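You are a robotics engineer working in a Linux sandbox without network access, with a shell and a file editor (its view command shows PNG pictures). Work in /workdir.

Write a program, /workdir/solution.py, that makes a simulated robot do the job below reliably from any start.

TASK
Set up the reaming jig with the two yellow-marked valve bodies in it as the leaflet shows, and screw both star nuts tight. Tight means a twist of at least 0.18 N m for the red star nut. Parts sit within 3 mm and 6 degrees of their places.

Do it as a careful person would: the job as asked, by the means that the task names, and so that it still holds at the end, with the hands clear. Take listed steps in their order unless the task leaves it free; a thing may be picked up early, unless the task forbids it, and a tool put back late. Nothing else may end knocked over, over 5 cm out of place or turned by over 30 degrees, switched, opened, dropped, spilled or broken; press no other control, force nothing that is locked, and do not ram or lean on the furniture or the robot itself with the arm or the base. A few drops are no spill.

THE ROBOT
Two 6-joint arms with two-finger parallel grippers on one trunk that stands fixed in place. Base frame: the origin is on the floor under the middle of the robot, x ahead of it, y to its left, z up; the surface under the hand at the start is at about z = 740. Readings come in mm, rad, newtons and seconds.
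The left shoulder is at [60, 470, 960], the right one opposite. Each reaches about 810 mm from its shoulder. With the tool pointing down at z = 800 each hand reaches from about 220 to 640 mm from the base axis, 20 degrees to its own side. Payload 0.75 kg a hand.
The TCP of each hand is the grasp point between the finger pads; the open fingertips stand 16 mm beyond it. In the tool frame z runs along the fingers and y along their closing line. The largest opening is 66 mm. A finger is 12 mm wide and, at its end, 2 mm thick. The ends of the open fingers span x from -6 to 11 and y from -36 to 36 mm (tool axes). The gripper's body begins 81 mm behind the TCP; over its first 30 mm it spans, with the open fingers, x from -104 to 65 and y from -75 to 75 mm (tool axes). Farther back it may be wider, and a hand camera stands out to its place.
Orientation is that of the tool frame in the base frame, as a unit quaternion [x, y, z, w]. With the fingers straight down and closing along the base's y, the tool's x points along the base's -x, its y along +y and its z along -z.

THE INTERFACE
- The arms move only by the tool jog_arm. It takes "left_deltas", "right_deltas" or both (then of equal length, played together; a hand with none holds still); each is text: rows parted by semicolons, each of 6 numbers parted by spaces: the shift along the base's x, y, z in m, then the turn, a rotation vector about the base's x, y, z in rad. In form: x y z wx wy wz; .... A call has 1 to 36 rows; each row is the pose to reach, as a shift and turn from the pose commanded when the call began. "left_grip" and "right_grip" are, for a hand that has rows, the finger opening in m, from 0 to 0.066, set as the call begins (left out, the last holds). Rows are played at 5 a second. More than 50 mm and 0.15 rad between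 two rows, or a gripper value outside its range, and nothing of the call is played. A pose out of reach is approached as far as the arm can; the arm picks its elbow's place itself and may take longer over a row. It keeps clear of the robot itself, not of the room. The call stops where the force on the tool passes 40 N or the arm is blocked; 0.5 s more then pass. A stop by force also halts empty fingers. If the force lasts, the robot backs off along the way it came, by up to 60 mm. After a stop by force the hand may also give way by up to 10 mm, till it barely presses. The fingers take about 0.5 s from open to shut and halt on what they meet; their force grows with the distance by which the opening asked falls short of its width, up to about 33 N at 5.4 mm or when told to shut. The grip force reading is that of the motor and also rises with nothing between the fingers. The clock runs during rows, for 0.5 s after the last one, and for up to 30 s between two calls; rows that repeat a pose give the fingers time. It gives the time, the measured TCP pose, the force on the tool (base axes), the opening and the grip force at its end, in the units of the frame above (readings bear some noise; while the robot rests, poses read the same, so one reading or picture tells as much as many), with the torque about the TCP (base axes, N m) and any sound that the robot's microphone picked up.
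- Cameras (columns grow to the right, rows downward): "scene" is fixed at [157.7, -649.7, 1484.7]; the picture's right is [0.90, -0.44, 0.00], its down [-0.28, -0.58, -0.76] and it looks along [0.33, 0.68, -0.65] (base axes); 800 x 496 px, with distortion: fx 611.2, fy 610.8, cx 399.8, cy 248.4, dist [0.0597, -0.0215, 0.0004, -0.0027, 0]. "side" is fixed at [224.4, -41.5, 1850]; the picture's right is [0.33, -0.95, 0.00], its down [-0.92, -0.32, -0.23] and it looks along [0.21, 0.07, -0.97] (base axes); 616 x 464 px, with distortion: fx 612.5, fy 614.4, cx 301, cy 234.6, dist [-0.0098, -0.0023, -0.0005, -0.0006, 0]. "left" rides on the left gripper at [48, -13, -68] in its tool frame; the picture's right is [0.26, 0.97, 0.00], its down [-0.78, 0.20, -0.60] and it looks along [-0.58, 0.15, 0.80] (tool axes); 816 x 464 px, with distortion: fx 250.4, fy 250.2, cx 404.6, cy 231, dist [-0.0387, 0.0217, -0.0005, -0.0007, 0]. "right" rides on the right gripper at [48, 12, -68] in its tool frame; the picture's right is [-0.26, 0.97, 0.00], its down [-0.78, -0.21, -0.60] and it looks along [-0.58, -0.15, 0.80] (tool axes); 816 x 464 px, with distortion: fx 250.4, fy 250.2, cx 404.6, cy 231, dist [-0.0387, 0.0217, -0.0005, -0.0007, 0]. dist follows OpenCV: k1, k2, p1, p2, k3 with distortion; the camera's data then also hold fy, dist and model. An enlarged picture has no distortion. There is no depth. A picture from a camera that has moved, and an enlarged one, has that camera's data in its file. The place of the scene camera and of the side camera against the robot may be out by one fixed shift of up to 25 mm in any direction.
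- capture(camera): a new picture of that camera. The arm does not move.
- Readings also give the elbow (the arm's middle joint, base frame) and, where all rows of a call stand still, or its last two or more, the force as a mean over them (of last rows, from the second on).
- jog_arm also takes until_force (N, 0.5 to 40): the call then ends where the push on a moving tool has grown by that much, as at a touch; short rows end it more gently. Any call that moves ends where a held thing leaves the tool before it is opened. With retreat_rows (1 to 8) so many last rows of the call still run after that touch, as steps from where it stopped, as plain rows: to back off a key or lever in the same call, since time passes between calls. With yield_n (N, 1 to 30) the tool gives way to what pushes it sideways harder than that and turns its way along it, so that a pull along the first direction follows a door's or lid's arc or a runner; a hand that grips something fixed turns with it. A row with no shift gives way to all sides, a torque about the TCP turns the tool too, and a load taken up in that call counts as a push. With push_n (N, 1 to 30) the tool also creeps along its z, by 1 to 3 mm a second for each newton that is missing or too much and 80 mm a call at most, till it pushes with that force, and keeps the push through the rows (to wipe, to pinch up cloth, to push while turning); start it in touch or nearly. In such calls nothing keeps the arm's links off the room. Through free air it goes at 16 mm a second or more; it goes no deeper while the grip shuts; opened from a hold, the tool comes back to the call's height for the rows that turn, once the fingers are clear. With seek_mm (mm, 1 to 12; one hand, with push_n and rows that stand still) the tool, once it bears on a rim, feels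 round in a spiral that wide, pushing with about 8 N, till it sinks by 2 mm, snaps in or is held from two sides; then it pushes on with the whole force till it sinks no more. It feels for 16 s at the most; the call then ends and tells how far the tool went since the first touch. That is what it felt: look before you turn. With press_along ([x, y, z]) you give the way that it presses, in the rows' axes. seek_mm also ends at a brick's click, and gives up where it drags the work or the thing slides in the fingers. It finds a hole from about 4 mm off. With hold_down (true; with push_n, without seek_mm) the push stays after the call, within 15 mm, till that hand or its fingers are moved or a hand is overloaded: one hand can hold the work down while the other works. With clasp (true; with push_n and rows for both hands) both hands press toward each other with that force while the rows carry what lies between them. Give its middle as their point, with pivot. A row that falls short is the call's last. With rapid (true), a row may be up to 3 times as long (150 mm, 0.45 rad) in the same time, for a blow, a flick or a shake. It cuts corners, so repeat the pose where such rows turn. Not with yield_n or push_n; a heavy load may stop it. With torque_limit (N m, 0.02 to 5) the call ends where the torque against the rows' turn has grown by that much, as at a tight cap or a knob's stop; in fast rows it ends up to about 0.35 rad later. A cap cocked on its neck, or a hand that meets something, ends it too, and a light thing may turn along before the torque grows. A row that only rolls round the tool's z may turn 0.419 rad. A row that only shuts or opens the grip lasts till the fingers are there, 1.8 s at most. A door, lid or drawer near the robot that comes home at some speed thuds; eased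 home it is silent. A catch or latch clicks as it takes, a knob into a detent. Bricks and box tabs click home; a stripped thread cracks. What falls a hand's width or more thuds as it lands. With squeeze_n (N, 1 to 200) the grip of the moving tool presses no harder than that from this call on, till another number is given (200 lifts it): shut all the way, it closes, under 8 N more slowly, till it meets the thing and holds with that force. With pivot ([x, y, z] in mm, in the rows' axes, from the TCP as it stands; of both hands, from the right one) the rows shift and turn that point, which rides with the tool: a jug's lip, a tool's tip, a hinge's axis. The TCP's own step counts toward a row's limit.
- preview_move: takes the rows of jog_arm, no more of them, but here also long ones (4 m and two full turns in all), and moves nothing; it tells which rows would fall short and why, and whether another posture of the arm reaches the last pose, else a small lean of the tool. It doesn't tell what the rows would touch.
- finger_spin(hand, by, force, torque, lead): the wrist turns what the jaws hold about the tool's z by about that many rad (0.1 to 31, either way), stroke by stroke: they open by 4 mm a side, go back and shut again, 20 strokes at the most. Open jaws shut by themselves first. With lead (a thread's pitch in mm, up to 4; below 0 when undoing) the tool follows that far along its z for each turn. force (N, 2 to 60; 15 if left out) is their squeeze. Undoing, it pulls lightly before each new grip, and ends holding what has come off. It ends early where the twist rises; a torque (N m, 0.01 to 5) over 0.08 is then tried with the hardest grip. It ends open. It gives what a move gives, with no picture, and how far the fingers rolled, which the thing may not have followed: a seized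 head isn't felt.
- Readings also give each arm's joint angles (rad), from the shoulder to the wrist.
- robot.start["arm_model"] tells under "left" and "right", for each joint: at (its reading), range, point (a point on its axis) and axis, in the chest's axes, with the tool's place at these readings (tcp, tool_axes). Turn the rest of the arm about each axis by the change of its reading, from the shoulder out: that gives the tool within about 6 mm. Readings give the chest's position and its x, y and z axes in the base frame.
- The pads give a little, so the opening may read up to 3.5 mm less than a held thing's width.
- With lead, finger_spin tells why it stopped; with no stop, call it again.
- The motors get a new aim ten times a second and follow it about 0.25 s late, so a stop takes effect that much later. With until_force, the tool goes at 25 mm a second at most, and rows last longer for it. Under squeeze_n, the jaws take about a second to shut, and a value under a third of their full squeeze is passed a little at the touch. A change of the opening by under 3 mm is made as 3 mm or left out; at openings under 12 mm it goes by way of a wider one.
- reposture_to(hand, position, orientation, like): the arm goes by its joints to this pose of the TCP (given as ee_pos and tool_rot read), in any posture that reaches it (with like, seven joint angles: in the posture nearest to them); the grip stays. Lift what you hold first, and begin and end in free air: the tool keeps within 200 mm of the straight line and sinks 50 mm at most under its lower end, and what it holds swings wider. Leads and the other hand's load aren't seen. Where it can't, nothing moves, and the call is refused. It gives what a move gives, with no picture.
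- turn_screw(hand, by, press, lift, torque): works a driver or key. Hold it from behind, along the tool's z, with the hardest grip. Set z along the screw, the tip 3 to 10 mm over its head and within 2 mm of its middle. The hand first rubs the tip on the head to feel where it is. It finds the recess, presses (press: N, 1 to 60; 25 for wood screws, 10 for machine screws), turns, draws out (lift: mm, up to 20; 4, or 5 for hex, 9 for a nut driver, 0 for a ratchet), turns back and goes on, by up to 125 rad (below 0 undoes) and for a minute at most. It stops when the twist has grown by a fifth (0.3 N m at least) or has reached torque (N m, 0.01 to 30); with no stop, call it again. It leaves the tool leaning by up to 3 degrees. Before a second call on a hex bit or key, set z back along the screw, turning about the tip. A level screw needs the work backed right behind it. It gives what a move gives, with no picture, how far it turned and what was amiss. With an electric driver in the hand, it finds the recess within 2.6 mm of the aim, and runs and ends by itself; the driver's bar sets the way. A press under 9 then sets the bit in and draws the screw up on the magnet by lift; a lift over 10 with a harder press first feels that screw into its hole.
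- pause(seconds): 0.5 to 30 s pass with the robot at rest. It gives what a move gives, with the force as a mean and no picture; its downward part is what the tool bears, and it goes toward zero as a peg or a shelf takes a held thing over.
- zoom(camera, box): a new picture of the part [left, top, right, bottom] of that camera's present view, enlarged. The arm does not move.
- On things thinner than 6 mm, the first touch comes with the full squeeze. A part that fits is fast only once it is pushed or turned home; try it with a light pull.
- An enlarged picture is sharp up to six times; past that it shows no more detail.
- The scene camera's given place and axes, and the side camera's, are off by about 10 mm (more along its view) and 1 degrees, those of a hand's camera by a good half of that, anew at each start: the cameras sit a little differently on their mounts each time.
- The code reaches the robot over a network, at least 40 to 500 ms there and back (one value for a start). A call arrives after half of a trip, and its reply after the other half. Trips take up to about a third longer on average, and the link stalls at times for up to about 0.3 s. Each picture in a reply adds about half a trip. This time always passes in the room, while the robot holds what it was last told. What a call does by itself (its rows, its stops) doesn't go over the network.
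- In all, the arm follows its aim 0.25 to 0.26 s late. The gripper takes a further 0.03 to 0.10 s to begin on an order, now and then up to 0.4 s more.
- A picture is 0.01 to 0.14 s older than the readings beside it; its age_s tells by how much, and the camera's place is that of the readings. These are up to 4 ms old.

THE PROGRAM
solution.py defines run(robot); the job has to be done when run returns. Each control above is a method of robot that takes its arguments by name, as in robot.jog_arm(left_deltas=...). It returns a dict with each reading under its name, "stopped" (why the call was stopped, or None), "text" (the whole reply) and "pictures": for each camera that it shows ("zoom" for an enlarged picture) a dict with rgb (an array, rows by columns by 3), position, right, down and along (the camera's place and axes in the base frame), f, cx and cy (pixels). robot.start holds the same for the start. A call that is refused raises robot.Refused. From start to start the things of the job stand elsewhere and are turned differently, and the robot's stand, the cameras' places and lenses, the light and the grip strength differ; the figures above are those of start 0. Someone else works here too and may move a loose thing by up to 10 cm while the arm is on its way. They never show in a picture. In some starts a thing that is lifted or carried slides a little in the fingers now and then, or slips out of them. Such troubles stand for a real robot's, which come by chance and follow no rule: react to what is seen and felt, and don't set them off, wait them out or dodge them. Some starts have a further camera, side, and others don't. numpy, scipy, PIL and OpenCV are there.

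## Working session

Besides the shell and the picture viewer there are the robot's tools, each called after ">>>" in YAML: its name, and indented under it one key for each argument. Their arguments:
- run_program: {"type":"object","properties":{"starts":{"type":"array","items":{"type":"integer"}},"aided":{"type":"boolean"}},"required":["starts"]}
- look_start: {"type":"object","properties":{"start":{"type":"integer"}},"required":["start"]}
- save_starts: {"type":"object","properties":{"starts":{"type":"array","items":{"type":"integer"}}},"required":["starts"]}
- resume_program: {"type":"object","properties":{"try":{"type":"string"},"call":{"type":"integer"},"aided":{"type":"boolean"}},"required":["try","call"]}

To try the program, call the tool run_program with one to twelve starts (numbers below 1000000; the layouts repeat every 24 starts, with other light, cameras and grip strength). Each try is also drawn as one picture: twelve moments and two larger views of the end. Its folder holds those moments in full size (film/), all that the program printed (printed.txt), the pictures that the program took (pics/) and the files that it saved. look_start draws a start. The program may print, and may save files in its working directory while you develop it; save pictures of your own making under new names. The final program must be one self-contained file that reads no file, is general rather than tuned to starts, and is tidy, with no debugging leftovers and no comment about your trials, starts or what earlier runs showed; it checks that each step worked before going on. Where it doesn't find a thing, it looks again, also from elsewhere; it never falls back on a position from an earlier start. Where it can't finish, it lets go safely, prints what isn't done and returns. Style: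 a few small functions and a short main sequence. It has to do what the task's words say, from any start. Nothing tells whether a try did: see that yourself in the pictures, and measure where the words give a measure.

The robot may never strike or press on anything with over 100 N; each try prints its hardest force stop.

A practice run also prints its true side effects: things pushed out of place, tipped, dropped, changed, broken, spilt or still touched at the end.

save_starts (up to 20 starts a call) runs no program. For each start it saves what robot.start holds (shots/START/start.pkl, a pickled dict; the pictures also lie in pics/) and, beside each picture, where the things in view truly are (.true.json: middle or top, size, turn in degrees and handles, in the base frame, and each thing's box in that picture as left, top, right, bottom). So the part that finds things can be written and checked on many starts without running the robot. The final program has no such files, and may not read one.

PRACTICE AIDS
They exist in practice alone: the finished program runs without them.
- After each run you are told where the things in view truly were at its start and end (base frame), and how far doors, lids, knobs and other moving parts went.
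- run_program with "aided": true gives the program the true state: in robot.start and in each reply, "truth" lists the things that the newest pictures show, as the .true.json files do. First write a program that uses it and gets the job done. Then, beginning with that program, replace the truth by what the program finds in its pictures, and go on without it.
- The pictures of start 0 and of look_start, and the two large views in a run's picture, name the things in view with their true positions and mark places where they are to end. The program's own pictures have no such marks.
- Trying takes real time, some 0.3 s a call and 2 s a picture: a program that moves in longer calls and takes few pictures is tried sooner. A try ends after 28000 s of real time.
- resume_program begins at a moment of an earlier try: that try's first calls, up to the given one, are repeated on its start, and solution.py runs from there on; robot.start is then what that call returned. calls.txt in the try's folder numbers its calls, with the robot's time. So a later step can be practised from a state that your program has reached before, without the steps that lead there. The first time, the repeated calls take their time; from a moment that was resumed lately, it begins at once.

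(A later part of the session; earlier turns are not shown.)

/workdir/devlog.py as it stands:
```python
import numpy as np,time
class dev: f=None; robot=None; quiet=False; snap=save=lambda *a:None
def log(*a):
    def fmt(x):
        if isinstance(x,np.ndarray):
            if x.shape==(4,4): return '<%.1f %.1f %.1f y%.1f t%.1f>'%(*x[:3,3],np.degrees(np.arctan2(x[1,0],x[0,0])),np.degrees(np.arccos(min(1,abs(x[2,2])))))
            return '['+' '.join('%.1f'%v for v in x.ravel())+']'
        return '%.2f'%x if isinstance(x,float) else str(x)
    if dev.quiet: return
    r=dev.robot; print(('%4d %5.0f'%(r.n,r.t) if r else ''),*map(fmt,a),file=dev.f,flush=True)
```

```bash
cd /workdir && cat src/c_*.py
```

```text
from b_models import *  #dev


# ---------------------------------------------------------------- the arms

SIDES = {'left': 1, 'right': -1}
DOWN = pose(axes=np.diag([-1., 1, -1]))
UPPER_ARM, FOREARM, HAND, CROOK = math.hypot(60, 300), 300., 200., math.atan2(60, 300)
LOWEST, HIGHEST = np.array([-1.6, -1.5, .55, -2.6, .3, -2.95]), np.array([1.6, 1.15, 2.9, 2.6, 2.1, 2.95])
SAG = np.array([0, 2.8, 1.8, 9, 9, 9]) / 1000
STICK, STICK_LOADED = np.array([2.8, 4, 7, 3, 4.4, 3]) / 1000, np.array([0, 1.45, 0, 0, 0, 0]) / 1000
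TRUNK = 185.
LEAST_MOVE = np.array([.8, 1, 1.5, 2, 2, 2]) / 1000


def links(side, q):
    """The frames of the six joints and of the tool."""
    steps = [((60, 470 * side, 960), (0, 0, -side * q[0])), ((0, 0, 0), (0, q[1], 0)),
             ((60, 0, 300), (0, q[2] - PI / 2, 0)), ((FOREARM, 0, 0), (-side * q[3], 0, 0)),
             ((0, 0, 0), (0, q[4], 0)), ((0, 0, 0), (-side * q[5], 0, 0)), ((HAND, 0, 0), (0, PI / 2, 0))]
    frames = [np.eye(4)]
    for place, rotation in steps:
        frames.append(frames[-1] @ pose(place, turn(*rotation)))
    return frames[1:]


def joints_for(side, T, least_elbow=.4):
    """The elbow-up joint angles for a tool pose or an array of them; out of reach, the arm points at it."""
    x, y, z = np.moveaxis(T[..., :3, 3] - HAND * T[..., :3, 2] - (60, 470 * side, 960), -1, 0)
    stretch = (x * x + y * y + z * z - UPPER_ARM ** 2 - FOREARM ** 2) / (2 * UPPER_ARM * FOREARM)
    bend, yaw = np.arccos(np.clip(stretch, -1, math.cos(least_elbow - CROOK))), np.arctan2(y, x)
    rise = np.arctan2(z, np.hypot(x, y)) + np.arctan2(FOREARM * np.sin(bend), UPPER_ARM + FOREARM * np.cos(bend))
    M = Rotation.from_euler('ZY', np.c_[np.ravel(yaw), np.ravel(bend - rise)]).inv().as_matrix()
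    M = M.reshape(*T.shape[:-2], 3, 3) @ T[..., :3, :3]
    return np.stack([-side * yaw, PI / 2 - CROOK - rise, bend + CROOK, -side * np.arctan2(M[..., 1, 2], -M[..., 2, 2]),
                     np.arccos(M[..., 0, 2].clip(-1, 1)), -side * np.arctan2(M[..., 0, 1], -M[..., 0, 0])], -1)


def joint_twists(side, frames):
    """How each joint moves the tool, as twists in the base frame."""
    axes = [-side * frames[0][:3, 2], frames[1][:3, 1], frames[2][:3, 1],
            -side * frames[3][:3, 0], frames[4][:3, 1], -side * frames[5][:3, 0]]
    return np.c_[np.cross([F[:3, 3] for F in frames[:6]], axes), axes].T


def tool_pose(place, yaw=0., lean=0.):
    """Fingers down, leaning away from the camera's side; at yaw 0 the camera is on the robot's side."""
    return flat(*place, yaw) @ spin(0, -lean, 0) @ DOWN


class Arm:
    """One arm, steered by its joint readings against sag and friction, and calibrated by its camera."""

    def __init__(self, robot, name):
        self.robot, self.name, self.side = robot, name, SIDES[name]
        self.read(robot.start)
        self.aim, self.edge, self.bias, self.slack = None, np.zeros(6), np.zeros(6), np.zeros(6)
        self.opening, self.held, self.grasp, self.partner, self.adrift = 66., None, None, None, True
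        self.mount = inv(links(self.side, self.q)[-1]) @ View(robot.start['pictures'][name]).told
        self.errors = np.zeros(15)
        self.doubt = spread(.03, .015, .015, .05, .03, .03, 15, 15, .5, .5, .3, 1.5, .004, .004, .004)
        self.parking = tool_pose((290, 480 * self.side, 1020))

    def read(self, reply):
        angles = np.delete(reply[self.name + '_joint angles'], 2)

        def misfit(q):
            frames = links(self.side, q)
            return np.r_[(q - angles) / .0003, (frames[-1][:3, 3] - reply[self.name + '_ee_pos']) / .04,
                         (frames[2][:3, 3] - reply[self.name + '_elbow']) / .06]
        self.q = least_squares(misfit, angles, method='lm', max_nfev=21).x
        self.gap, self.reply = reply[self.name + '_finger_gap'], reply

    def tool(self, q=None):
        """Where the fingers truly are at these joint readings."""
        q = self.q if q is None else q
        return pose(self.errors[6:9]) @ links(self.side, q + self.errors[:6])[-1] @ twist(self.errors[9:])

    def solve(self, T, least_elbow=.4):
        T = pose(-self.errors[6:9]) @ T @ inv(twist(self.errors[9:]))
        return joints_for(self.side, T, least_elbow + self.errors[2]) - self.errors[:6]

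    def allows(self, q, spare=0.):
        return ((q > LOWEST - spare) & (q < HIGHEST + spare)).all(-1)

    def aloft(self, tool):
        """Whether the hand and the wrist keep off the robot's trunk and the table."""
        corners = np.concatenate(palm_shape(self.side).corners)
        x, y, z = np.moveaxis(tool[..., :3, :3] @ corners.T + tool[..., :3, 3:], -2, 0)
        return ((np.hypot(x, y) > TRUNK) & (z > TABLE + 4)).all(-1)

    def uncertainty(self, q, frame):
        """How the calibration errors move the hand, as twists in a frame, and the covariance of that."""
        frames = links(self.side, q + self.errors[:6])
        hand = adjoint(inv(frame) @ self.tool(q))
        J = np.c_[adjoint(inv(frame)) @ np.c_[joint_twists(self.side, frames), np.eye(6, 3)], hand]
        return J, J @ self.doubt @ J.T + hand @ spread(.6, .6, .6, .003, .003, .003) @ hand.T

    def learn(self, J, prior, shift, posterior):
        """Takes in that the hand was seen off its reckoned pose by a twist."""
        gain = self.doubt @ J.T @ inv(prior)
        self.errors = self.errors + gain @ shift
        self.doubt = self.doubt - gain @ (prior - posterior) @ gain.T

    def give(self, q):
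        """How far each joint sags under its load, and half the width of its friction band."""
        frames = links(self.side, q)
        at = [F[:3, 3] for F in frames]
        weights = [(1, (at[1] + at[2]) / 2, 7.8), (2, (at[2] + at[3]) / 2, 7.4),
                   (5, apply(frames[6], (-12, 0, -120)), 8.3), (5, at[6], self.held.kind.weight if self.held else 0)]
        twists = joint_twists(self.side, frames)
        torque = sum(-w / 1000 * (twists[2] + twists[3] * p[1] - twists[4] * p[0]) * (np.arange(6) <= last)
                     for last, p, w in weights)
        return SAG * torque, STICK + STICK_LOADED * np.abs(torque) + self.slack

    def order(self, control, **arguments):
        try:
            self.read(getattr(self.robot, control)(**arguments))
        except self.robot.Refused as refusal:
            self.aim, self.adrift = self.q - self.give(self.q)[0], True
            raise Trouble(f'the robot refused: {refusal}') from None

    def play(self, aims, opening=None, **options):
        """Sends joint aims as rows. After a stop, the pose commanded to either arm is only roughly known."""
        if opening is not None:
            self.opening = opening
            options[self.name + '_grip'] = opening / 1000
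        for first in range(0, len(aims), 36):
            start, rows = links(self.side, self.aim)[-1], []
            for self.aim in aims[first:first + 36]:
                T = links(self.side, self.aim)[-1]
                row = np.r_[(T[:3, 3] - start[:3, 3]) / 1000, untwist(T @ inv(start))[3:]]
                rows.append(' '.join(f'{value:.6f}' for value in row))
            self.order('jog_arm', **{self.name + '_deltas': '; '.join(rows)}, **options)
            if self.reply['stopped'] or 'out of reach' in self.reply['text']:
                self.aim, self.edge, self.adrift, self.partner.adrift = self.q.copy(), np.zeros(6), True, True
                raise Trouble(self.reply['stopped'] or 'the arm fell short')

    def pace(self, a, b, step):
        """Joint angles from a to b, in rows that the robot takes; shorter ones with the arm stretched out."""
        n = 1
        while True:
            path = [a + (b - a) * k / n for k in range(n + 1)]
            poses = [links(self.side, q)[-1] for q in path]
            moves = np.array([untwist(inv(A) @ B) for A, B in zip(poses, poses[1:])])
            bend = min(a[2], b[2]) - CROOK
            need = max(norm(moves[:, :3], axis=1).max() / min(step, 12 + 22 * bend ** 2), norm(moves[:, 3:], axis=1).max() / .135,
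                       abs(b[2] - a[2]) / n / (.02 + .12 * bend))
            if need <= 1:
                return path[1:]
            n = math.ceil(n * need)

    def follow(self, path, step=40., opening=None, hold=1, touching=False, **options):
        """Goes through joint readings, each joint leading by its friction and sag."""
        last, aims, moved = self.q, [self.aim], np.zeros(6, bool)
        for q in path:
            sag, stick = self.give(q)
            moves = np.abs(q - last) > LEAST_MOVE
            self.edge, moved = np.where(moves, np.sign(q - last), self.edge), moved | moves
            self.bias = self.bias * math.exp(-(norm(q - last) / .35) ** 2)
            aims += self.pace(aims[-1], np.where(moved, q - sag + self.edge * stick + self.bias, aims[0]), step)
            last = np.where(moves, q, last)
        self.play(aims[1:] + aims[-1:] * hold, opening, **options)
        if not touching:
            short = moved * np.clip(path[-1] - self.q, -.012, .012)
            self.bias = self.bias + .4 * short
            self.slack = np.clip(self.slack + .08 * self.edge * short * (not self.adrift), -.002, .008)

    def repose(self, q):
        """Goes to joint angles through free air, and so comes to know the commanded pose."""
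        T = links(self.side, q)[-1]
        self.order('reposture_to', hand=self.name, position=T[:3, 3].tolist(), like=np.insert(q, 2, 0).tolist(),
                   orientation=Rotation.from_matrix(T[:3, :3]).as_quat().tolist())
        self.aim, self.edge, self.bias, self.adrift = q, np.zeros(6), np.zeros(6), False

    def miss(self, T, point=(PAD_X, 0, TIP)):
        """How far a point of the hand is from where the tool pose T would have it."""
        return apply(T, point) - apply(self.tool(), point)

    def slide(self, T, step=12., **options):
        """Goes straight to a tool pose."""
        now = self.tool()
        n = int(norm(T[:3, 3] - now[:3, 3]) / 25) + 1
        move = untwist(inv(now) @ T)
        path = [self.solve(now @ twist(move * k / n)) for k in range(1, n + 1)]
        if not all(self.allows(q, .14) for q in path):
            raise Trouble('out of reach')
        self.follow(path, step, **options)

    def settle(self, T, across=.7, upright=1.5, point=(PAD_X, 0, TIP), tries=6):
        """Corrects until a point of the hand is at its place."""
        for _ in range(tries):
            miss = self.miss(T, point)
            if norm(miss[:2]) < across and abs(miss[2]) < upright and norm(untwist(inv(T) @ self.tool())[3:]) < .012:
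                return
            self.slide(T)
            log('   settle', self.miss(T, point))  #dev

    def empty(self):
        """Whether the fingers have shut on nothing."""
        return self.gap < 5 or 'left the tool' in str(self.reply.get('stopped'))

    def grip(self, opening):
        self.play([self.aim] * 4, opening)

    def look(self):
        """A picture by the hand's camera, with the joint readings and the hand as it shows in it."""
        view = View(self.robot.capture(camera=self.name)['pictures'][self.name])
        view.arm, view.q, view.hand = self, self.q, finger_shape(round(self.gap, 1))
        return view
```

```bash
cd /workdir && cat src/a_geo.py
```

```text
"""Sets up the reaming jig with two valve bodies, as its leaflet shows. Units: mm, rad, N."""
import math
from collections import namedtuple
from contextlib import suppress
from functools import lru_cache
from itertools import product

import cv2
import numpy as np
from numpy.linalg import inv, norm
from scipy.optimize import least_squares
from scipy.spatial import ConvexHull
from scipy.spatial.transform import Rotation

from devlog import log, dev  #dev
PI, DEG = math.pi, math.pi / 180


class Trouble(Exception):
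    """A step did not work."""


# ---------------------------------------------------------------- poses

def turn(x, y, z):
    """The rotation matrix of a rotation vector."""
    return cv2.Rodrigues(np.array([x, y, z], float))[0]


def pose(place=(0, 0, 0), axes=None):
    T = np.eye(4)
    T[:3, 3] = place
    if axes is not None:
        T[:3, :3] = axes
    return T


def flat(x, y, z=0., yaw=0.):
    return pose((x, y, z), turn(0, 0, yaw))


def spin(x, y, z):
    return pose(axes=turn(x, y, z))


def raised(T, height):
    return pose((0, 0, height)) @ T


def twist(d):
    return pose(d[:3], turn(*d[3:]))


def untwist(T):
    return np.r_[T[:3, 3], Rotation.from_matrix(T[:3, :3]).as_rotvec()]


def adjoint(T):
    """Carries a small twist from the frame T into the frame that T is given in."""
    R = T[:3, :3]
    return np.block([[R, np.cross(T[:3, 3], R.T).T], [np.zeros((3, 3)), R]])


def apply(T, points):
    return np.asarray(points, float) @ T[:3, :3].T + T[:3, 3]


def unit(v):
    return v / np.maximum(norm(v, axis=-1, keepdims=True), 1e-9)


def spread(*sigmas):
    return np.diag(np.array(sigmas, float) ** 2)


def tilt(A, B):
    """The angle between the z axes of two poses."""
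    return math.acos(min(1., max(-1., A[:3, 2] @ B[:3, 2])))


# ---------------------------------------------------------------- shapes

def ring(r, z, n=20, at=(0, 0)):
    a = np.arange(n) * 2 * PI / n
    return np.c_[at[0] + r * np.cos(a), at[1] + r * np.sin(a), np.full(n, float(z))]


def rectangle(w, d, z, at=(0, 0)):
    return np.array([[at[0] + a * w / 2, at[1] + b * d / 2, z] for a, b in ((-1, -1), (1, -1), (1, 1), (-1, 1))], float)


class Shape:
    """A thing as convex solids, with the edges that a camera sees on it."""

    def __init__(self):
        self.points, self.ways = np.zeros((0, 3)), np.zeros((0, 3))
        self.barrels, self.corners, self.faces = [], [], []

    def line(self, a, b, step=1.5):
        a, b = np.array(a, float), np.array(b, float)
        n = max(1, round(norm(b - a) / step))
        self.points = np.r_[self.points, a + np.outer((np.arange(n) + .5) / n, b - a)]
        self.ways = np.r_[self.ways, np.tile(unit(b - a), (n, 1))]
        return self

    def loop(self, corners, step=1.5):
        for a, b in zip(corners, np.roll(corners, -1, 0)):
            self.line(a, b, step)
        return self

    def circle(self, r, z, T=np.eye(4)):
        return self.loop(apply(T, ring(r, z, 36)), 9)

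    def solid(self, *corners):
        corners = np.concatenate(corners)
        self.corners.append(corners)
        self.faces.append(np.unique(ConvexHull(corners).equations.round(5), axis=0))
        return self

    def prism(self, base, rise, step=1.5, solid=True):
        top = base + rise
        self.loop(base, step).loop(top, step)
        for a, b in zip(base, top):
            self.line(a, b, step)
        return self.solid(base, top) if solid else self

    def barrel(self, r, z0, z1, T=np.eye(4), rims=(0, 1), r1=None):
        r1 = r if r1 is None else r1
        for k in rims:
            self.circle((r, r1)[k], (z0, z1)[k], T)
        self.barrels.append((T, r, r1, z0, z1))
        return self.solid(apply(T, ring(r, z0)), apply(T, ring(r1, z1)))

    def add(self, other, T):
        self.points, self.ways = np.r_[self.points, apply(T, other.points)], np.r_[self.ways, other.ways @ T[:3, :3].T]
        self.barrels += [(T @ barrel[0], *barrel[1:]) for barrel in other.barrels]
        for corners in other.corners:
            self.solid(apply(T, corners))
        return self

    def edges(self, eye):
        """Points on the edges and on the barrels' outlines as seen from the eye, with their directions."""
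        points, ways = [self.points], [self.ways]
        for T, r0, r1, z0, z1 in self.barrels:
            x, y, z = apply(inv(T), eye)
            ratio = (r0 + (r1 - r0) * (z - z0) / (z1 - z0)) / max(math.hypot(x, y), 1e-6)
            n = int((z1 - z0) / 1.5 + .25)
            for side in (-1, 1) if abs(ratio) < 1 and n else ():
                a = math.atan2(y, x) + side * math.acos(ratio)
                A, B = apply(T, [[r * math.cos(a), r * math.sin(a), h] for r, h in ((r0, z0), (r1, z1))])
                points.append(A + np.outer((np.arange(n) + .5) / n, B - A))
                ways.append(np.tile(unit(B - A), (n, 1)))
        return np.concatenate(points), np.concatenate(ways)

    def hides(self, eye, points, margin):
        """Which of the points lie behind the solids, grown by the margin."""
        hidden = np.zeros(len(points), bool)
        for faces in self.faces:
            slope = (points - eye) @ faces[:, :3].T
            t = -(faces[:, :3] @ eye + faces[:, 3] - margin) / np.where(np.abs(slope) < 1e-9, 1e-9, slope)
            hidden |= np.where(slope < 0, t, 0).max(1).clip(0) < np.where(slope >= 0, t, 1).min(1).clip(None, 1)
        return hidden

    def distance(self, points, least=25.):
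        """How far the nearest of the points stays outside the solids, if that is less than the given length."""
        for corners, faces in zip(self.corners, self.faces):
            near = points
            for k in (2, 0, 1):
                near = near[(near[:, k] > corners[:, k].min() - least) & (near[:, k] < corners[:, k].max() + least)]
            least = (faces[:, :3] @ near.T + faces[:, 3:]).max(0).min(initial=least)
        return least

    @lru_cache
    def skin(self):
        """Points all over the surface, about 3 mm apart."""
        points = []
        for corners in self.corners:
            for a, b, c in corners[ConvexHull(corners).simplices]:
                n = int(max(norm(a - b), norm(b - c), norm(a - c)) / 2.5) + 1
                i, j = np.triu_indices(n + 1)
                points.append(a + np.outer(i / n, b - a) + np.outer(1 - j / n, c - a))
        points = np.concatenate(points)
        return points[np.unique((points / 3).round(), axis=0, return_index=True)[1]]


# ---------------------------------------------------------------- pictures

class View:
    """A picture with its lens. Points and poses are in the camera's frame."""

    def __init__(self, picture):
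        self.rgb = picture['rgb']
        self.size = np.array(self.rgb.shape[1::-1])
        self.focal = np.array([picture['f'], picture.get('fy', picture['f'])])
        self.centre = np.array([picture['cx'], picture['cy']])
        self.dist = np.array(picture.get('dist', np.zeros(5)), float)
        axes = Rotation.from_matrix(np.c_[picture['right'], picture['down'], picture['along']])
        self.told = pose(picture['position'], axes.as_matrix())
        self.tones = cv2.GaussianBlur(np.sqrt(self.rgb.astype(np.float32) + 8) * 16, (0, 0), .6)

    def pixels(self, points):
        z = np.maximum(points[..., 2], 1.)
        x, y = points[..., 0] / z, points[..., 1] / z
        k1, k2, p1, p2, _ = self.dist
        r = np.minimum(x * x + y * y, 5.)
        g = 1 + k1 * r + k2 * r * r
        bent = [x * g + 2 * p1 * x * y + p2 * (r + 2 * x * x), y * g + p1 * (r + 2 * y * y) + 2 * p2 * x * y]
        return np.stack(bent, -1) * self.focal + self.centre

    def ray(self, pixel):
        lens = np.r_[np.c_[np.diag(self.focal), self.centre], [[0, 0, 1]]]
        xy = cv2.undistortPointsIter(np.array([[pixel]], float), lens, self.dist, None, None, (3, 40, 1e-7))
        return np.r_[xy[0, 0], 1.]

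    def inside(self, uv, margin=2):
        return ((uv > margin) & (uv < self.size - 1 - margin)).all(-1)

    def outline(self, shape, T, grow=0):
        """The pixels that a shape covers."""
        mask = np.zeros(self.rgb.shape[:2], np.uint8)
        for corners in shape.corners:
            points = apply(T, corners)
            ahead, behind = points[points[:, 2] > 8][:, None], points[points[:, 2] <= 8]
            if len(ahead) and len(behind):
                cuts = ahead + (behind - ahead) * ((8 - ahead[..., 2:]) / (behind[:, 2:] - ahead[..., 2:]))
                points = np.r_[ahead[:, 0], cuts.reshape(-1, 3)]
            if len(ahead):
                hull = cv2.convexHull((self.pixels(points).clip(-4000, 4000) * 8).astype(np.int32))
                cv2.fillConvexPoly(mask, hull, 1, shift=3)
        return (cv2.dilate(mask, np.ones((2 * grow + 1,) * 2, np.uint8)) if grow else mask) > 0

    def visible(self, shape, T, others):
        """The edge points of a shape that neither it nor the others hide."""
        eye = inv(T)[:3, 3]
        points, ways = shape.edges(eye)
        seen = apply(T, points)
        ok = (seen[:, 2] > 10) & self.inside(self.pixels(seen))
        ok[ok] = ~shape.hides(eye, points[ok], -.25)
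        for other, place in others:
            back = inv(place)
            ok[ok] = ~other.hides(back[:3, 3], apply(back, seen[ok]), .8)
        return points[ok], ways[ok]

    def scan(self, T, points, ways, reach, image):
        """Steps in the image across each edge point: their offsets and strengths, and how a twist moves the point."""
        seen = apply(T, points)
        uv = self.pixels(seen)
        along = self.pixels(apply(T, points + .2 * ways)) - uv
        weight = np.minimum(norm(along, axis=1) * 4, 1)
        along = unit(along)
        across = np.c_[-along[:, 1], along[:, 0]]
        slide = np.stack([((self.pixels(seen + .1 * T[:3, k]) - uv) * across).sum(1) * 10 for k in range(3)], 1)
        steps = np.arange(-reach - 1, reach + 1.01, .5)
        grid = uv[:, None] + steps[:, None] * across[:, None]
        profile = sum(cv2.remap(image, (grid + k * along[:, None]).astype(np.float32), None, cv2.INTER_LINEAR,
                                borderMode=cv2.BORDER_REPLICATE) for k in (-1, 0, 1)) / 3
        slope = np.sqrt((np.atleast_3d(profile[:, 2:] - profile[:, :-2]) ** 2).mean(2))
        a, b, c = slope[:, :-2], slope[:, 1:-1], slope[:, 2:]
        peak = (b > a) & (b >= c)
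        offset = steps[2:-2] + .25 * (a - c) / np.minimum(a - 2 * b + c, -1e-6) * peak
        return np.c_[slide, np.cross(points, slide)], offset, b * peak, weight

    def fit(self, shape, T, prior, reaches, others=(), image=None, start=None, faint=4.):
        """Draws a shape's edges onto the picture's. Gives the pose, the share of edges found and the covariance."""
        guess, trust = T, inv(prior)
        T = T if start is None else start
        for reach in reaches:
            points, ways = self.visible(shape, T, others)
            if len(points) < 10:
                return T, 0., prior
            J, offset, step, weight = self.scan(T, points, ways, reach, self.tones if image is None else image)
            merit = step ** 2 / (step ** 2 + (2.5 * faint) ** 2) * (step > .6 * faint)
            merit *= np.sqrt(step / np.maximum(step.max(1, keepdims=True), 1e-6))
            moved, d = untwist(inv(guess) @ T), np.zeros(6)
            for width in np.repeat(np.geomspace(max(reach / 2, .7), max(reach / 6, .6), 5), 2):
                match = merit * np.exp(-.5 * ((offset - (J @ d)[:, None]) / width) ** 2)
                total = match.sum(1) + 1e-9
                weighted = J.T * (weight * total / (total + .15) / (2 * width) ** 2)
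                H = weighted @ J + trust
                d = np.linalg.solve(H, weighted @ ((match * offset).sum(1) / total) - trust @ moved)
            T = T @ twist(d)
        return T, float(weight @ (total > .15) / weight.sum()), inv(H)
```

```bash
cd /workdir && cat src/b_models.py
```

```text
from a_geo import *  #dev


# ---------------------------------------------------------------- the hand and the things

TABLE, PLATE = 740., 20.
POCKET_DEPTH, VALVE_FOOT, STUD_TOP, THREAD, PITCH = 7., 13., 99., 6.9, 1.25
BRIDGE_FOOT = VALVE_FOOT + 51
BRIDGE_TOP = BRIDGE_FOOT + 12
POCKETS = [flat(x, y, 0, yaw) for x, y, yaw in
           [(x, 10, PI / 2) for x in (-77, -23, 23, 77)] + [(x, -17, 0) for x in (-50, 50)]]
TIP, PAD_X = 16., 3.4


def block(x0, x1, y0, y1, z0, z1):
    return np.array(list(product((x0, x1), (y0, y1), (z0, z1))), float)


@lru_cache
def finger_shape(gap):
    """The fingers in the tool frame, with the edges that the hand's camera sees."""
    hand = Shape()
    for k in (-1, 1):
        def finger(*points):
            return np.array([(x, k * (gap / 2 + y), z) for x, y, z in points])
        front, back = finger((8.5, .8, 16.8), (16.9, 18.9, -25)), finger((-1.6, 0, 16.8), (-24, 6.2, -45))
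        for a, b in (front, back, finger((7.5, 0, 16.8), (-.6, 0, 16.8))):
            hand.line(a + .04 * (b - a), b - .04 * (b - a), .8)
        waist = finger((19, 5, -36), (19, 23, -36), (-21, 5, -36), (-21, 23, -36))
        hand.solid(finger((8.5, 0, 16.8), (8.5, .8, 16.8), (-1.6, 0, 16.8), (-1.6, .8, 16.8)), waist)
        hand.solid(waist, finger(*product((-28, 30), (6, 28), (-52, -60))), finger(*product((-22, 22), (6, 29), (-77,))))
    return hand


@lru_cache
def palm_shape(side):
    """The gripper's body and camera in the tool frame."""
    hand = Shape().solid(block(-22, 22, -77, 77, -101, -76), block(-38, 33, -25, 25, -101, -76))
    hand.solid(block(30, 66, -12 - 13 * side, 12 - 13 * side, -96, -72))
    hand.solid(block(-116, -100, -26, 26, -122, -98), block(-75, -30, -26, 26, -138, -116))
    return hand.solid(block(-40, 35, -35, 35, -235, -101))


def jig_shape():
    jig = Shape().prism(rectangle(300, 100, -PLATE), [0, 0, PLATE], 3)
    for pocket in POCKETS:
        jig.loop(apply(pocket, rectangle(33.6, 17.6, 0)), 2)
    for k in (-1, 1):
        jig.circle(7.5, 0, flat(132 * k, 10)).barrel(7, 0, 4, flat(102 * k, 10))
        jig.barrel(4, 4, STUD_TOP - 1, flat(102 * k, 10), rims=()).circle(3.3, STUD_TOP, flat(102 * k, 10))
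        for y in (-39, 39):
            jig.prism(apply(flat(138 * k, y, 0, PI / 2), ring(5.4, 0, 6)), [0, 0, 3], 2)
    return jig


def vee_shape():
    face = np.array([(x, -7, z) for x, z in ((0, 0), (15, 0), (15, 26), (11, 26), (0, 15))], float)
    vee = Shape().prism(np.r_[face[1:], face[3:0:-1] * [-1, 1, 1]], [0, 14, 0], solid=False)
    return vee.solid(face, face * [1, -1, 1]).solid(face * [-1, 1, 1], face * [-1, -1, 1])


def pillar_shape():
    pillar = Shape().barrel(6, -14, 0, rims=()).barrel(10, 0, 5.3).barrel(6, 5.3, 73, rims=(1,))
    return pillar.barrel(6, 73, 77, rims=(1,), r1=3.8)


def rack_shape():
    return Shape().prism(rectangle(100, 44, 0), [0, 0, 18], 3)


def valve_shape():
    valve = Shape().barrel(13.6, 38, 49.3, rims=()).barrel(13.6, 49.3, 51, rims=(1,), r1=12.2).circle(10.2, 51)
    valve.prism(ring(15.5, 28.2, 6)[:, [1, 0, 2]], [0, 0, 7.3]).solid(ring(12, 2), ring(12, 38))
    for yaw in (0, PI, -PI / 2):
        T = flat(0, 0, 12, yaw) @ spin(0, PI / 2, 0)
        valve.barrel(10.4, 12, 23, T, rims=()).barrel(11.2, 24, 36.2, T, rims=())
        valve.barrel(11.2, 36.2, 38, T, rims=(1,), r1=9.4).circle(7.3, 38, T)
    return valve


def bridge_shape():
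    bridge = Shape().prism(rectangle(292, 40, 0), [0, 0, 12], 2)
    for k, (x, r) in product((-1, 1), ((132, 7.4), (102, 5.8), (50, 11.2))):
        bridge.circle(r, 12, flat(k * x, 0))
    return bridge


def bush_shape():
    return Shape().barrel(10, 0, 11, rims=(0,)).barrel(15, 11, 22.5).circle(8.8, 23).circle(7.4, 22.9)


def washer_shape():
    return Shape().barrel(12, 0, 7.8).circle(5.3, 8)


def nut_shape():
    star = ring(1, 0, 56) * (16.45 + 1.5 * np.cos(np.arange(56) * PI / 4))[:, None]
    nut = Shape().barrel(9.2, 0, 8.8, rims=(0,)).loop(star + [0, 0, 8.8], 9).loop(star + [0, 0, 18.1], 9)
    return nut.solid(ring(16.4, 8.8), ring(16.4, 18.1), ring(14, 19.8)).circle(8.8, 20).circle(5.3, 20)


ROUND = 48


class Kind:
    """A sort of thing. Its frame has the origin under its middle as it stands in the jig.

    turns: how many yaws are as good as each other; period: the yaw after which it looks the same;
    holds: (yaw of the closing line, width, height of the fingertips); entry: the way from first touch to its seat;
    tipped: turns that lay it on its other faces.
    """

    def __init__(self, name, shape, colour, period, turns=1, holds=(), seats=(), entry=0., weight=0., tipped=()):
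        self.name, self.shape, self.colour, self.period, self.turns = name, shape, colour, period, turns
        self.holds, self.seats, self.entry, self.weight = holds, seats, entry, weight
        self.choice = 2 * PI / turns if turns < ROUND else 0
        self.corners = np.concatenate(shape.corners)
        self.middle = (self.corners.min(0) + self.corners.max(0)) / 2
        self.radius = norm(self.corners - self.middle, axis=1).max()
        self.rests = [pose((*-apply(R, self.middle)[:2], -apply(R, self.corners)[:, 2].min())) @ R for R in (np.eye(4), *tipped)]

    def turned(self, place, like, period=None):
        """Of the poses that look the same as this one, the nearest to another."""
        R, period = place[:3, :3].T @ like[:3, :3], self.period if period is None else period
        yaw = math.atan2(R[1, 0] - R[0, 1], R[0, 0] + R[1, 1])
        return place @ spin(0, 0, round(yaw / period) * period if period else yaw)


def pair(x, z):
    return [flat(-x, 10, z), flat(x, 10, z)]


ON_FACE, ON_END, UPSIDE_DOWN = spin(PI / 2, 0, 0), spin(0, PI / 2, 0), spin(PI, 0, 0)
JIG = Kind('jig', jig_shape(), 'steel', 2 * PI)
RACK = Kind('rack', rack_shape(), 'steel', PI)
RACK_HOLES = [flat(-25, 0, 18), flat(25, 0, 18)]
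FULL_RACK = Kind('full rack', rack_shape().add(pillar_shape(), RACK_HOLES[0]).add(pillar_shape(), RACK_HOLES[1]), 'steel', PI)
VEE = Kind('vee block', vee_shape(), 'black', PI, 2, [(PI / 2, 30, 15), (0, 14, 11.5)],
           [raised(pocket, -POCKET_DEPTH) for pocket in POCKETS], POCKET_DEPTH, .7, [ON_FACE, ON_END, UPSIDE_DOWN])
PILLAR = Kind('guide pillar', pillar_shape(), 'steel', 0, ROUND, [(0, 12, 30), (0, 12, 54)], pair(132, 0), 14, .8,
              [spin(0, PI / 2 + .06, 0)])
VALVE = Kind('valve body', valve_shape(), 'brass', 2 * PI, 1, [(k * PI / 12, 27, 37.5) for k in range(24)],
             pair(50, VALVE_FOOT), 8, 2.)
BRIDGE = Kind('bridge plate', bridge_shape(), 'blue', PI, 2, [(0, 40, 2)], [flat(0, 10, BRIDGE_FOOT)],
              STUD_TOP - BRIDGE_FOOT, 3.4)
BUSH = Kind('guide bush', bush_shape(), 'steel', 0, ROUND, [(0, 30, 13)], pair(50, BRIDGE_TOP - 11), 11, .5, [ON_END, UPSIDE_DOWN])
WASHER = Kind('washer', washer_shape(), 'brass', 0, ROUND, [(0, 24, 2)], pair(102, BRIDGE_TOP), STUD_TOP - BRIDGE_TOP, .3)
NUT = Kind('star nut', nut_shape(), 'red', 0, ROUND, [(0, 35, 8.5)], pair(102, BRIDGE_TOP + 8 + THREAD), 8, .3, [ON_END, UPSIDE_DOWN])
STEPS = [VEE, PILLAR, VALVE, BRIDGE, BUSH, WASHER, NUT]


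class Thing:
    """A thing at its place.

    doubt: how poorly it was seen; seat: its seat in the jig once it is built in; sunk: how far it is screwed down.
    """

    def __init__(self, kind, place, doubt=0.):
        self.kind, self.place, self.doubt, self.seat, self.sunk = kind, place, doubt, None, 0.

    @property
    def middle(self):
        return apply(self.place, self.kind.middle)

    @property
    def upright(self):
        return self.place[2, 2] > .98

    def overlaps(self, other):
        return any(a.kind.shape.distance(apply(inv(a.place), [b.middle])) < 8 for a, b in ((self, other), (other, self)))
```

```bash
cd /workdir && cat src/d_see.py
```

```text
from c_arm import *  #dev


# ---------------------------------------------------------------- finding things

def colours(view):
    """Sorts the pixels by how they differ from the green mat."""
    tone = np.log(cv2.GaussianBlur(view.rgb.astype(np.float32), (0, 0), .7) + 10)
    hue = np.dstack([tone[..., 0] - tone[..., 1], tone[..., 2] - tone[..., 1], tone[..., 1]])
    green = (hue[..., 0] < -.15) & (hue[..., 1] < .03) & (view.rgb[..., 1] > 45)
    red, blue, light = np.moveaxis(hue - (np.median(hue[green], 0) if green.any() else (-.28, -.12, 4.9)), 2, 0)
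    masks = {'mat': (np.hypot(red, blue) < .09) & (light > -.8), 'blue': (blue > .28) & (red < 0),
             'red': (red > .55) & (blue > -.08), 'brass': (blue < -.06) & (red > .1)}
    grey = ~np.any(list(masks.values()), 0)
    steel = grey & (light > -.65)
    return dict(masks, black=grey & (light < -.4), steel=steel, metal=steel | masks['brass'])


def camera(view):
    return view.arm.tool(view.q) @ view.arm.mount


def in_view(view, things):
    """The hand and the things as shapes with their poses before the camera."""
    back = inv(camera(view))
    return [(view.hand, inv(view.arm.mount))] + [(thing.kind.shape, back @ thing.place) for thing in things]


def covered(view, shapes, grow):
    mask = np.any([view.outline(shape, T) for shape, T in shapes], 0).astype(np.uint8)
    return cv2.dilate(mask, np.ones((2 * grow + 1,) * 2, np.uint8)) > 0


def find_mount(views):
    """Where the camera sits on the hand, from the outlines of the fingers."""
    prior = spread(6, 6, 6, .012, .012, .012)
    told, fits = inv(views[0].arm.mount), []
    for view, x, y in product(views[:2], (-6, 0, 6), (-6, 0, 6)):
        fits.append(view.fit(view.hand, told, prior, (20, 8, 4), image=view.tones[..., 1].clip(0, 150), start=told @ flat(x, y)))
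    start = max(fits, key=lambda fit: fit[1])[0]
    fits = [view.fit(view.hand, told, prior, (4, 2), start=start) for view in views]
    good = [untwist(inv(start) @ T) for T, share, _ in fits if share > .7]
    if not good:
        raise Trouble('the fingers do not show in the picture')
    return inv(start @ twist(np.median(good, 0)))


def blobs(mask, hidden, neck=3):
    """The separate patches of a mask, with their holes filled."""
    mask = cv2.morphologyEx((mask & ~hidden).astype(np.uint8), cv2.MORPH_CLOSE, np.ones((3, 3), np.uint8))
    mask = cv2.morphologyEx(mask, cv2.MORPH_OPEN, np.ones((neck, neck), np.uint8))
    for contour in cv2.findContours(mask, cv2.RETR_EXTERNAL, cv2.CHAIN_APPROX_SIMPLE)[0]:
        if cv2.contourArea(contour) > 40:
            yield (cv2.drawContours(np.zeros_like(mask), [contour], 0, 1, -1) > 0) & ~hidden


def centre_of(mask):
    m = cv2.moments(mask.view(np.uint8), True)
    return np.array([m['m10'], m['m01']]) / max(m['m00'], 1)


def spot_of(view, mask, level):
    """The point at a height that shows in the middle of a patch."""
    eye = camera(view)
    ray = eye[:3, :3] @ view.ray(centre_of(mask))
    return eye[:3, 3] + ray * (level - eye[2, 3]) / min(ray[2], -.05)


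def match(view, kind, rest, blob, hidden):
    """Lays a thing on the table so that its outline covers a patch. Gives how well it does, and the pose."""
    eye, area = camera(view), np.count_nonzero(blob)
    back, level = inv(eye), TABLE + apply(rest, kind.middle)[2]

    def trial(x, y, yaw):
        place = flat(x, y, TABLE, yaw) @ rest
        mask = view.outline(kind.shape, back @ place) & ~hidden
        both = np.count_nonzero(mask & blob)
        return both / (area + np.count_nonzero(mask) - both), place, mask, np.array([x, y, yaw])

    def centred(yaw):
        tried = trial(*target[:2], yaw)
        return trial(*(2 * target - spot_of(view, tried[2], level))[:2], yaw) if tried[0] > .1 else tried

    target = spot_of(view, blob, level)
    size = area * (apply(back, target)[2] / view.focal[0] / kind.radius) ** 2
    if not .25 < size < 8 or norm(target[:2] - eye[:2, 3]) > 2.2 * (eye[2, 3] - TABLE):
        return 0., None
    period = kind.period if rest[2, 2] > .99 else 2 * PI
    best = max(map(centred, np.arange(0, period + 1e-6, PI / 9)), key=lambda tried: tried[0])
    steps = np.diag([kind.radius / 12, kind.radius / 12, .15 * (period > 0)])
    for step in (steps, steps, steps / 2, steps / 2, steps / 4, steps / 8) if best[0] > .4 else ():
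        for move in (*step, *-step):
            best = max(best, trial(*best[3] + move), key=lambda tried: tried[0]) if move.any() else best
    whole = np.count_nonzero(view.outline(kind.shape, back @ best[1]))
    shown = view.inside(view.pixels(apply(back @ best[1], kind.corners))).mean()
    return best[0] * (shown * np.count_nonzero(best[2]) > .55 * whole), best[1]


def fit_thing(view, kind, T, prior, reaches, others, start=None):
    """Fits a thing's edges, a star nut's with its lobes in several positions. Gives the share found and the pose."""
    fits = []
    for R in [spin(0, 0, k * PI / 14) for k in range(4 if kind is NUT else 1)]:
        turned = adjoint(R.T) @ prior @ adjoint(R.T).T + spread(0, 0, 0, 0, 0, .1 * (kind is NUT))
        fit, share, _ = view.fit(kind.shape, T @ R, turned, reaches, others, start=None if start is None else start @ R)
        fits.append((share, kind.turned(fit, T)))
    return max(fits, key=lambda fit: fit[0])


def refine(view, kind, place, others, slack=3., sink=2., lean=.008):
    """Fits a standing thing's edges. Gives its pose and the share of edges found."""
    eye = camera(view)
    T = inv(eye) @ place
    level = adjoint(inv(place) @ pose(apply(place, kind.middle)))
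    prior = level @ spread(slack, slack, sink, lean, lean, slack / 20 if kind.period or place[2, 2] < .9 else 1e-4) @ level.T
    reach = min(12, max(3, slack * view.focal[0] / norm(T[:3, 3])))
    share, T = fit_thing(view, kind, T, prior, (reach, max(reach / 2, 2), 2), others)
    return eye @ T, share


def sightings(view, masks, kinds, known):
    """The things of these kinds that lie on the mat in a picture, apart from the known ones."""
    others, found = in_view(view, known), []
    hidden, back = covered(view, others, 3), inv(camera(view))
    for colour in ('blue', 'red', 'brass', 'black', 'metal'):
        for blob in blobs(masks[colour], hidden):
            # Glare turns brass white, but never all of it.
            sort = colour if colour != 'metal' else 'brass' if masks['brass'][blob].mean() > .04 else 'steel'
            fits = [(*match(view, kind, kind.rests[0], blob, hidden), kind) for kind in kinds if kind.colour == sort]
            overlap, place, kind = max(fits, key=lambda fit: fit[0], default=(0, None, None))
            if overlap < .62:
                continue
            place, share = refine(view, kind, place, others)
            around = view.outline(kind.shape, back @ place, 6) & ~view.outline(kind.shape, back @ place, 2)
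            free = np.count_nonzero(around & ~hidden) / (np.count_nonzero(around) + 1)
            if share > .45 and free > (.85 if kind is WASHER else .3) and masks['mat'][around & ~hidden].mean() > .6:
                found.append(Thing(kind, place, norm(apply(back, place[:3, 3])) / overlap ** 2 / free))
                hidden = hidden | view.outline(kind.shape, back @ place, 1)
    return found


Sight = namedtuple('Sight', 'view back blob hidden others')


def cover(sight, kind, place):
    """How well a thing's outline covers a patch once it is moved onto it, less a little for that move."""
    mask = sight.view.outline(kind.shape, sight.back @ place)
    shift = centre_of(sight.blob) - centre_of(mask & ~sight.hidden)
    mask = np.roll(mask, shift[::-1].round().astype(int), (0, 1)) & ~sight.hidden
    return np.count_nonzero(mask & sight.blob) / np.count_nonzero(mask | sight.blob) - (norm(shift) / 40) ** 2


def free_poses(kind, sights):
    """Poses, resting or not, in which a thing's outline fits its patches in several pictures."""
    eyes = [inv(sight.back) for sight in sights]
    rays = [unit(eye[:3, :3] @ sight.view.ray(centre_of(sight.blob))) for eye, sight in zip(eyes, sights)]
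    across = [np.eye(3) - np.outer(ray, ray) for ray in rays]
    middle = np.linalg.solve(sum(across) + 1e-6 * np.eye(3), sum(A @ eye[:3, 3] for A, eye in zip(across, eyes)))

    def score(place):
        return sum(cover(sight, kind, place) for sight in sights)

    turns = [R for R in Rotation.random(800, random_state=1).as_matrix() if R[2, 2] > -.3 or len(kind.rests) > 2]
    for place in sorted((pose(middle, R) @ pose(-kind.middle) for R in turns), key=score)[-5:]:
        for step in (.25, .12, .12, .06):
            moves = [pose(kind.middle) @ twist(d) @ pose(-kind.middle) for d in step * np.diag([12, 12, 12, 1, 1, 1])]
            place = max([place] + [place @ move for move in moves] + [place @ inv(move) for move in moves], key=score)
        yield place


def pose_from(kind, sights):
    """How a thing lies, from its patches in several pictures. Gives how well that fits, and the pose."""
    resting = [match(sight.view, kind, rest, sight.blob, sight.hidden)[1] for sight in sights for rest in kind.rests]
    guesses = [(place, .008, .05) for place in resting if place is not None] + [(place, .1, 0.) for place in free_poses(kind, sights)]
    results = []
    for place, lean, favour in guesses:
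        fits = [refine(sight.view, kind, place, sight.others, lean=lean) for sight in sights]
        place = max(fits, key=lambda fit: fit[1])[0]
        covers, shares = [cover(sight, kind, place) for sight in sights], [share for _, share in fits]
        results.append((.6 * np.mean(covers) + .4 * np.mean(shares) + favour, place))
        log('   guess', results[-1][0], np.array(covers) * 100, np.array(shares) * 100, place, place[2, :3], lean)  #dev
    return max(results, key=lambda result: result[0])


def calibrate(view, jig, shape, others, reaches=(8, 4, 2), start=None):
    """Fits the jig's edges and teaches the arm by them. Gives the jig's pose as the hand reckons it, or None."""
    arm = view.arm
    J, prior = arm.uncertainty(view.q, jig)
    expected = inv(camera(view)) @ jig
    T, share, posterior = view.fit(shape, expected, prior, reaches, others, start=start)
    shift = -untwist(inv(expected) @ T)
    log('   cal', share, shift[:3], np.degrees(shift[3:]), shift @ inv(prior) @ shift) if share else 0  #dev
    if share < .5 or shift @ inv(prior) @ shift > 60:
        return None
    arm.learn(J, prior, shift, posterior)
    return camera(view) @ T


def find_jig(views):
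    """The picture that shows the jig best and the jig's pose before that camera, or None."""
    fits = []
    for view in views:
        hand = in_view(view, [])
        hidden = covered(view, hand, 3)
        for blob in blobs(colours(view)['steel'], hidden, 9):
            overlap, place = match(view, JIG, JIG.rests[0], blob, hidden)
            for yaw in (0, PI) if overlap > .6 else ():
                T = inv(camera(view)) @ place @ flat(0, 0, 0, yaw)
                T, share, _ = view.fit(JIG.shape, T, spread(10, 10, 10, .04, .04, .04), (12, 8, 4, 2), hand)
                fits.append((share * overlap ** .5, view, T))
    score, view, T = max(fits, key=lambda fit: fit[0], default=(0, None, None))
    log('  jig score', score)  #dev
    return (view, T) if score > .55 else None
```

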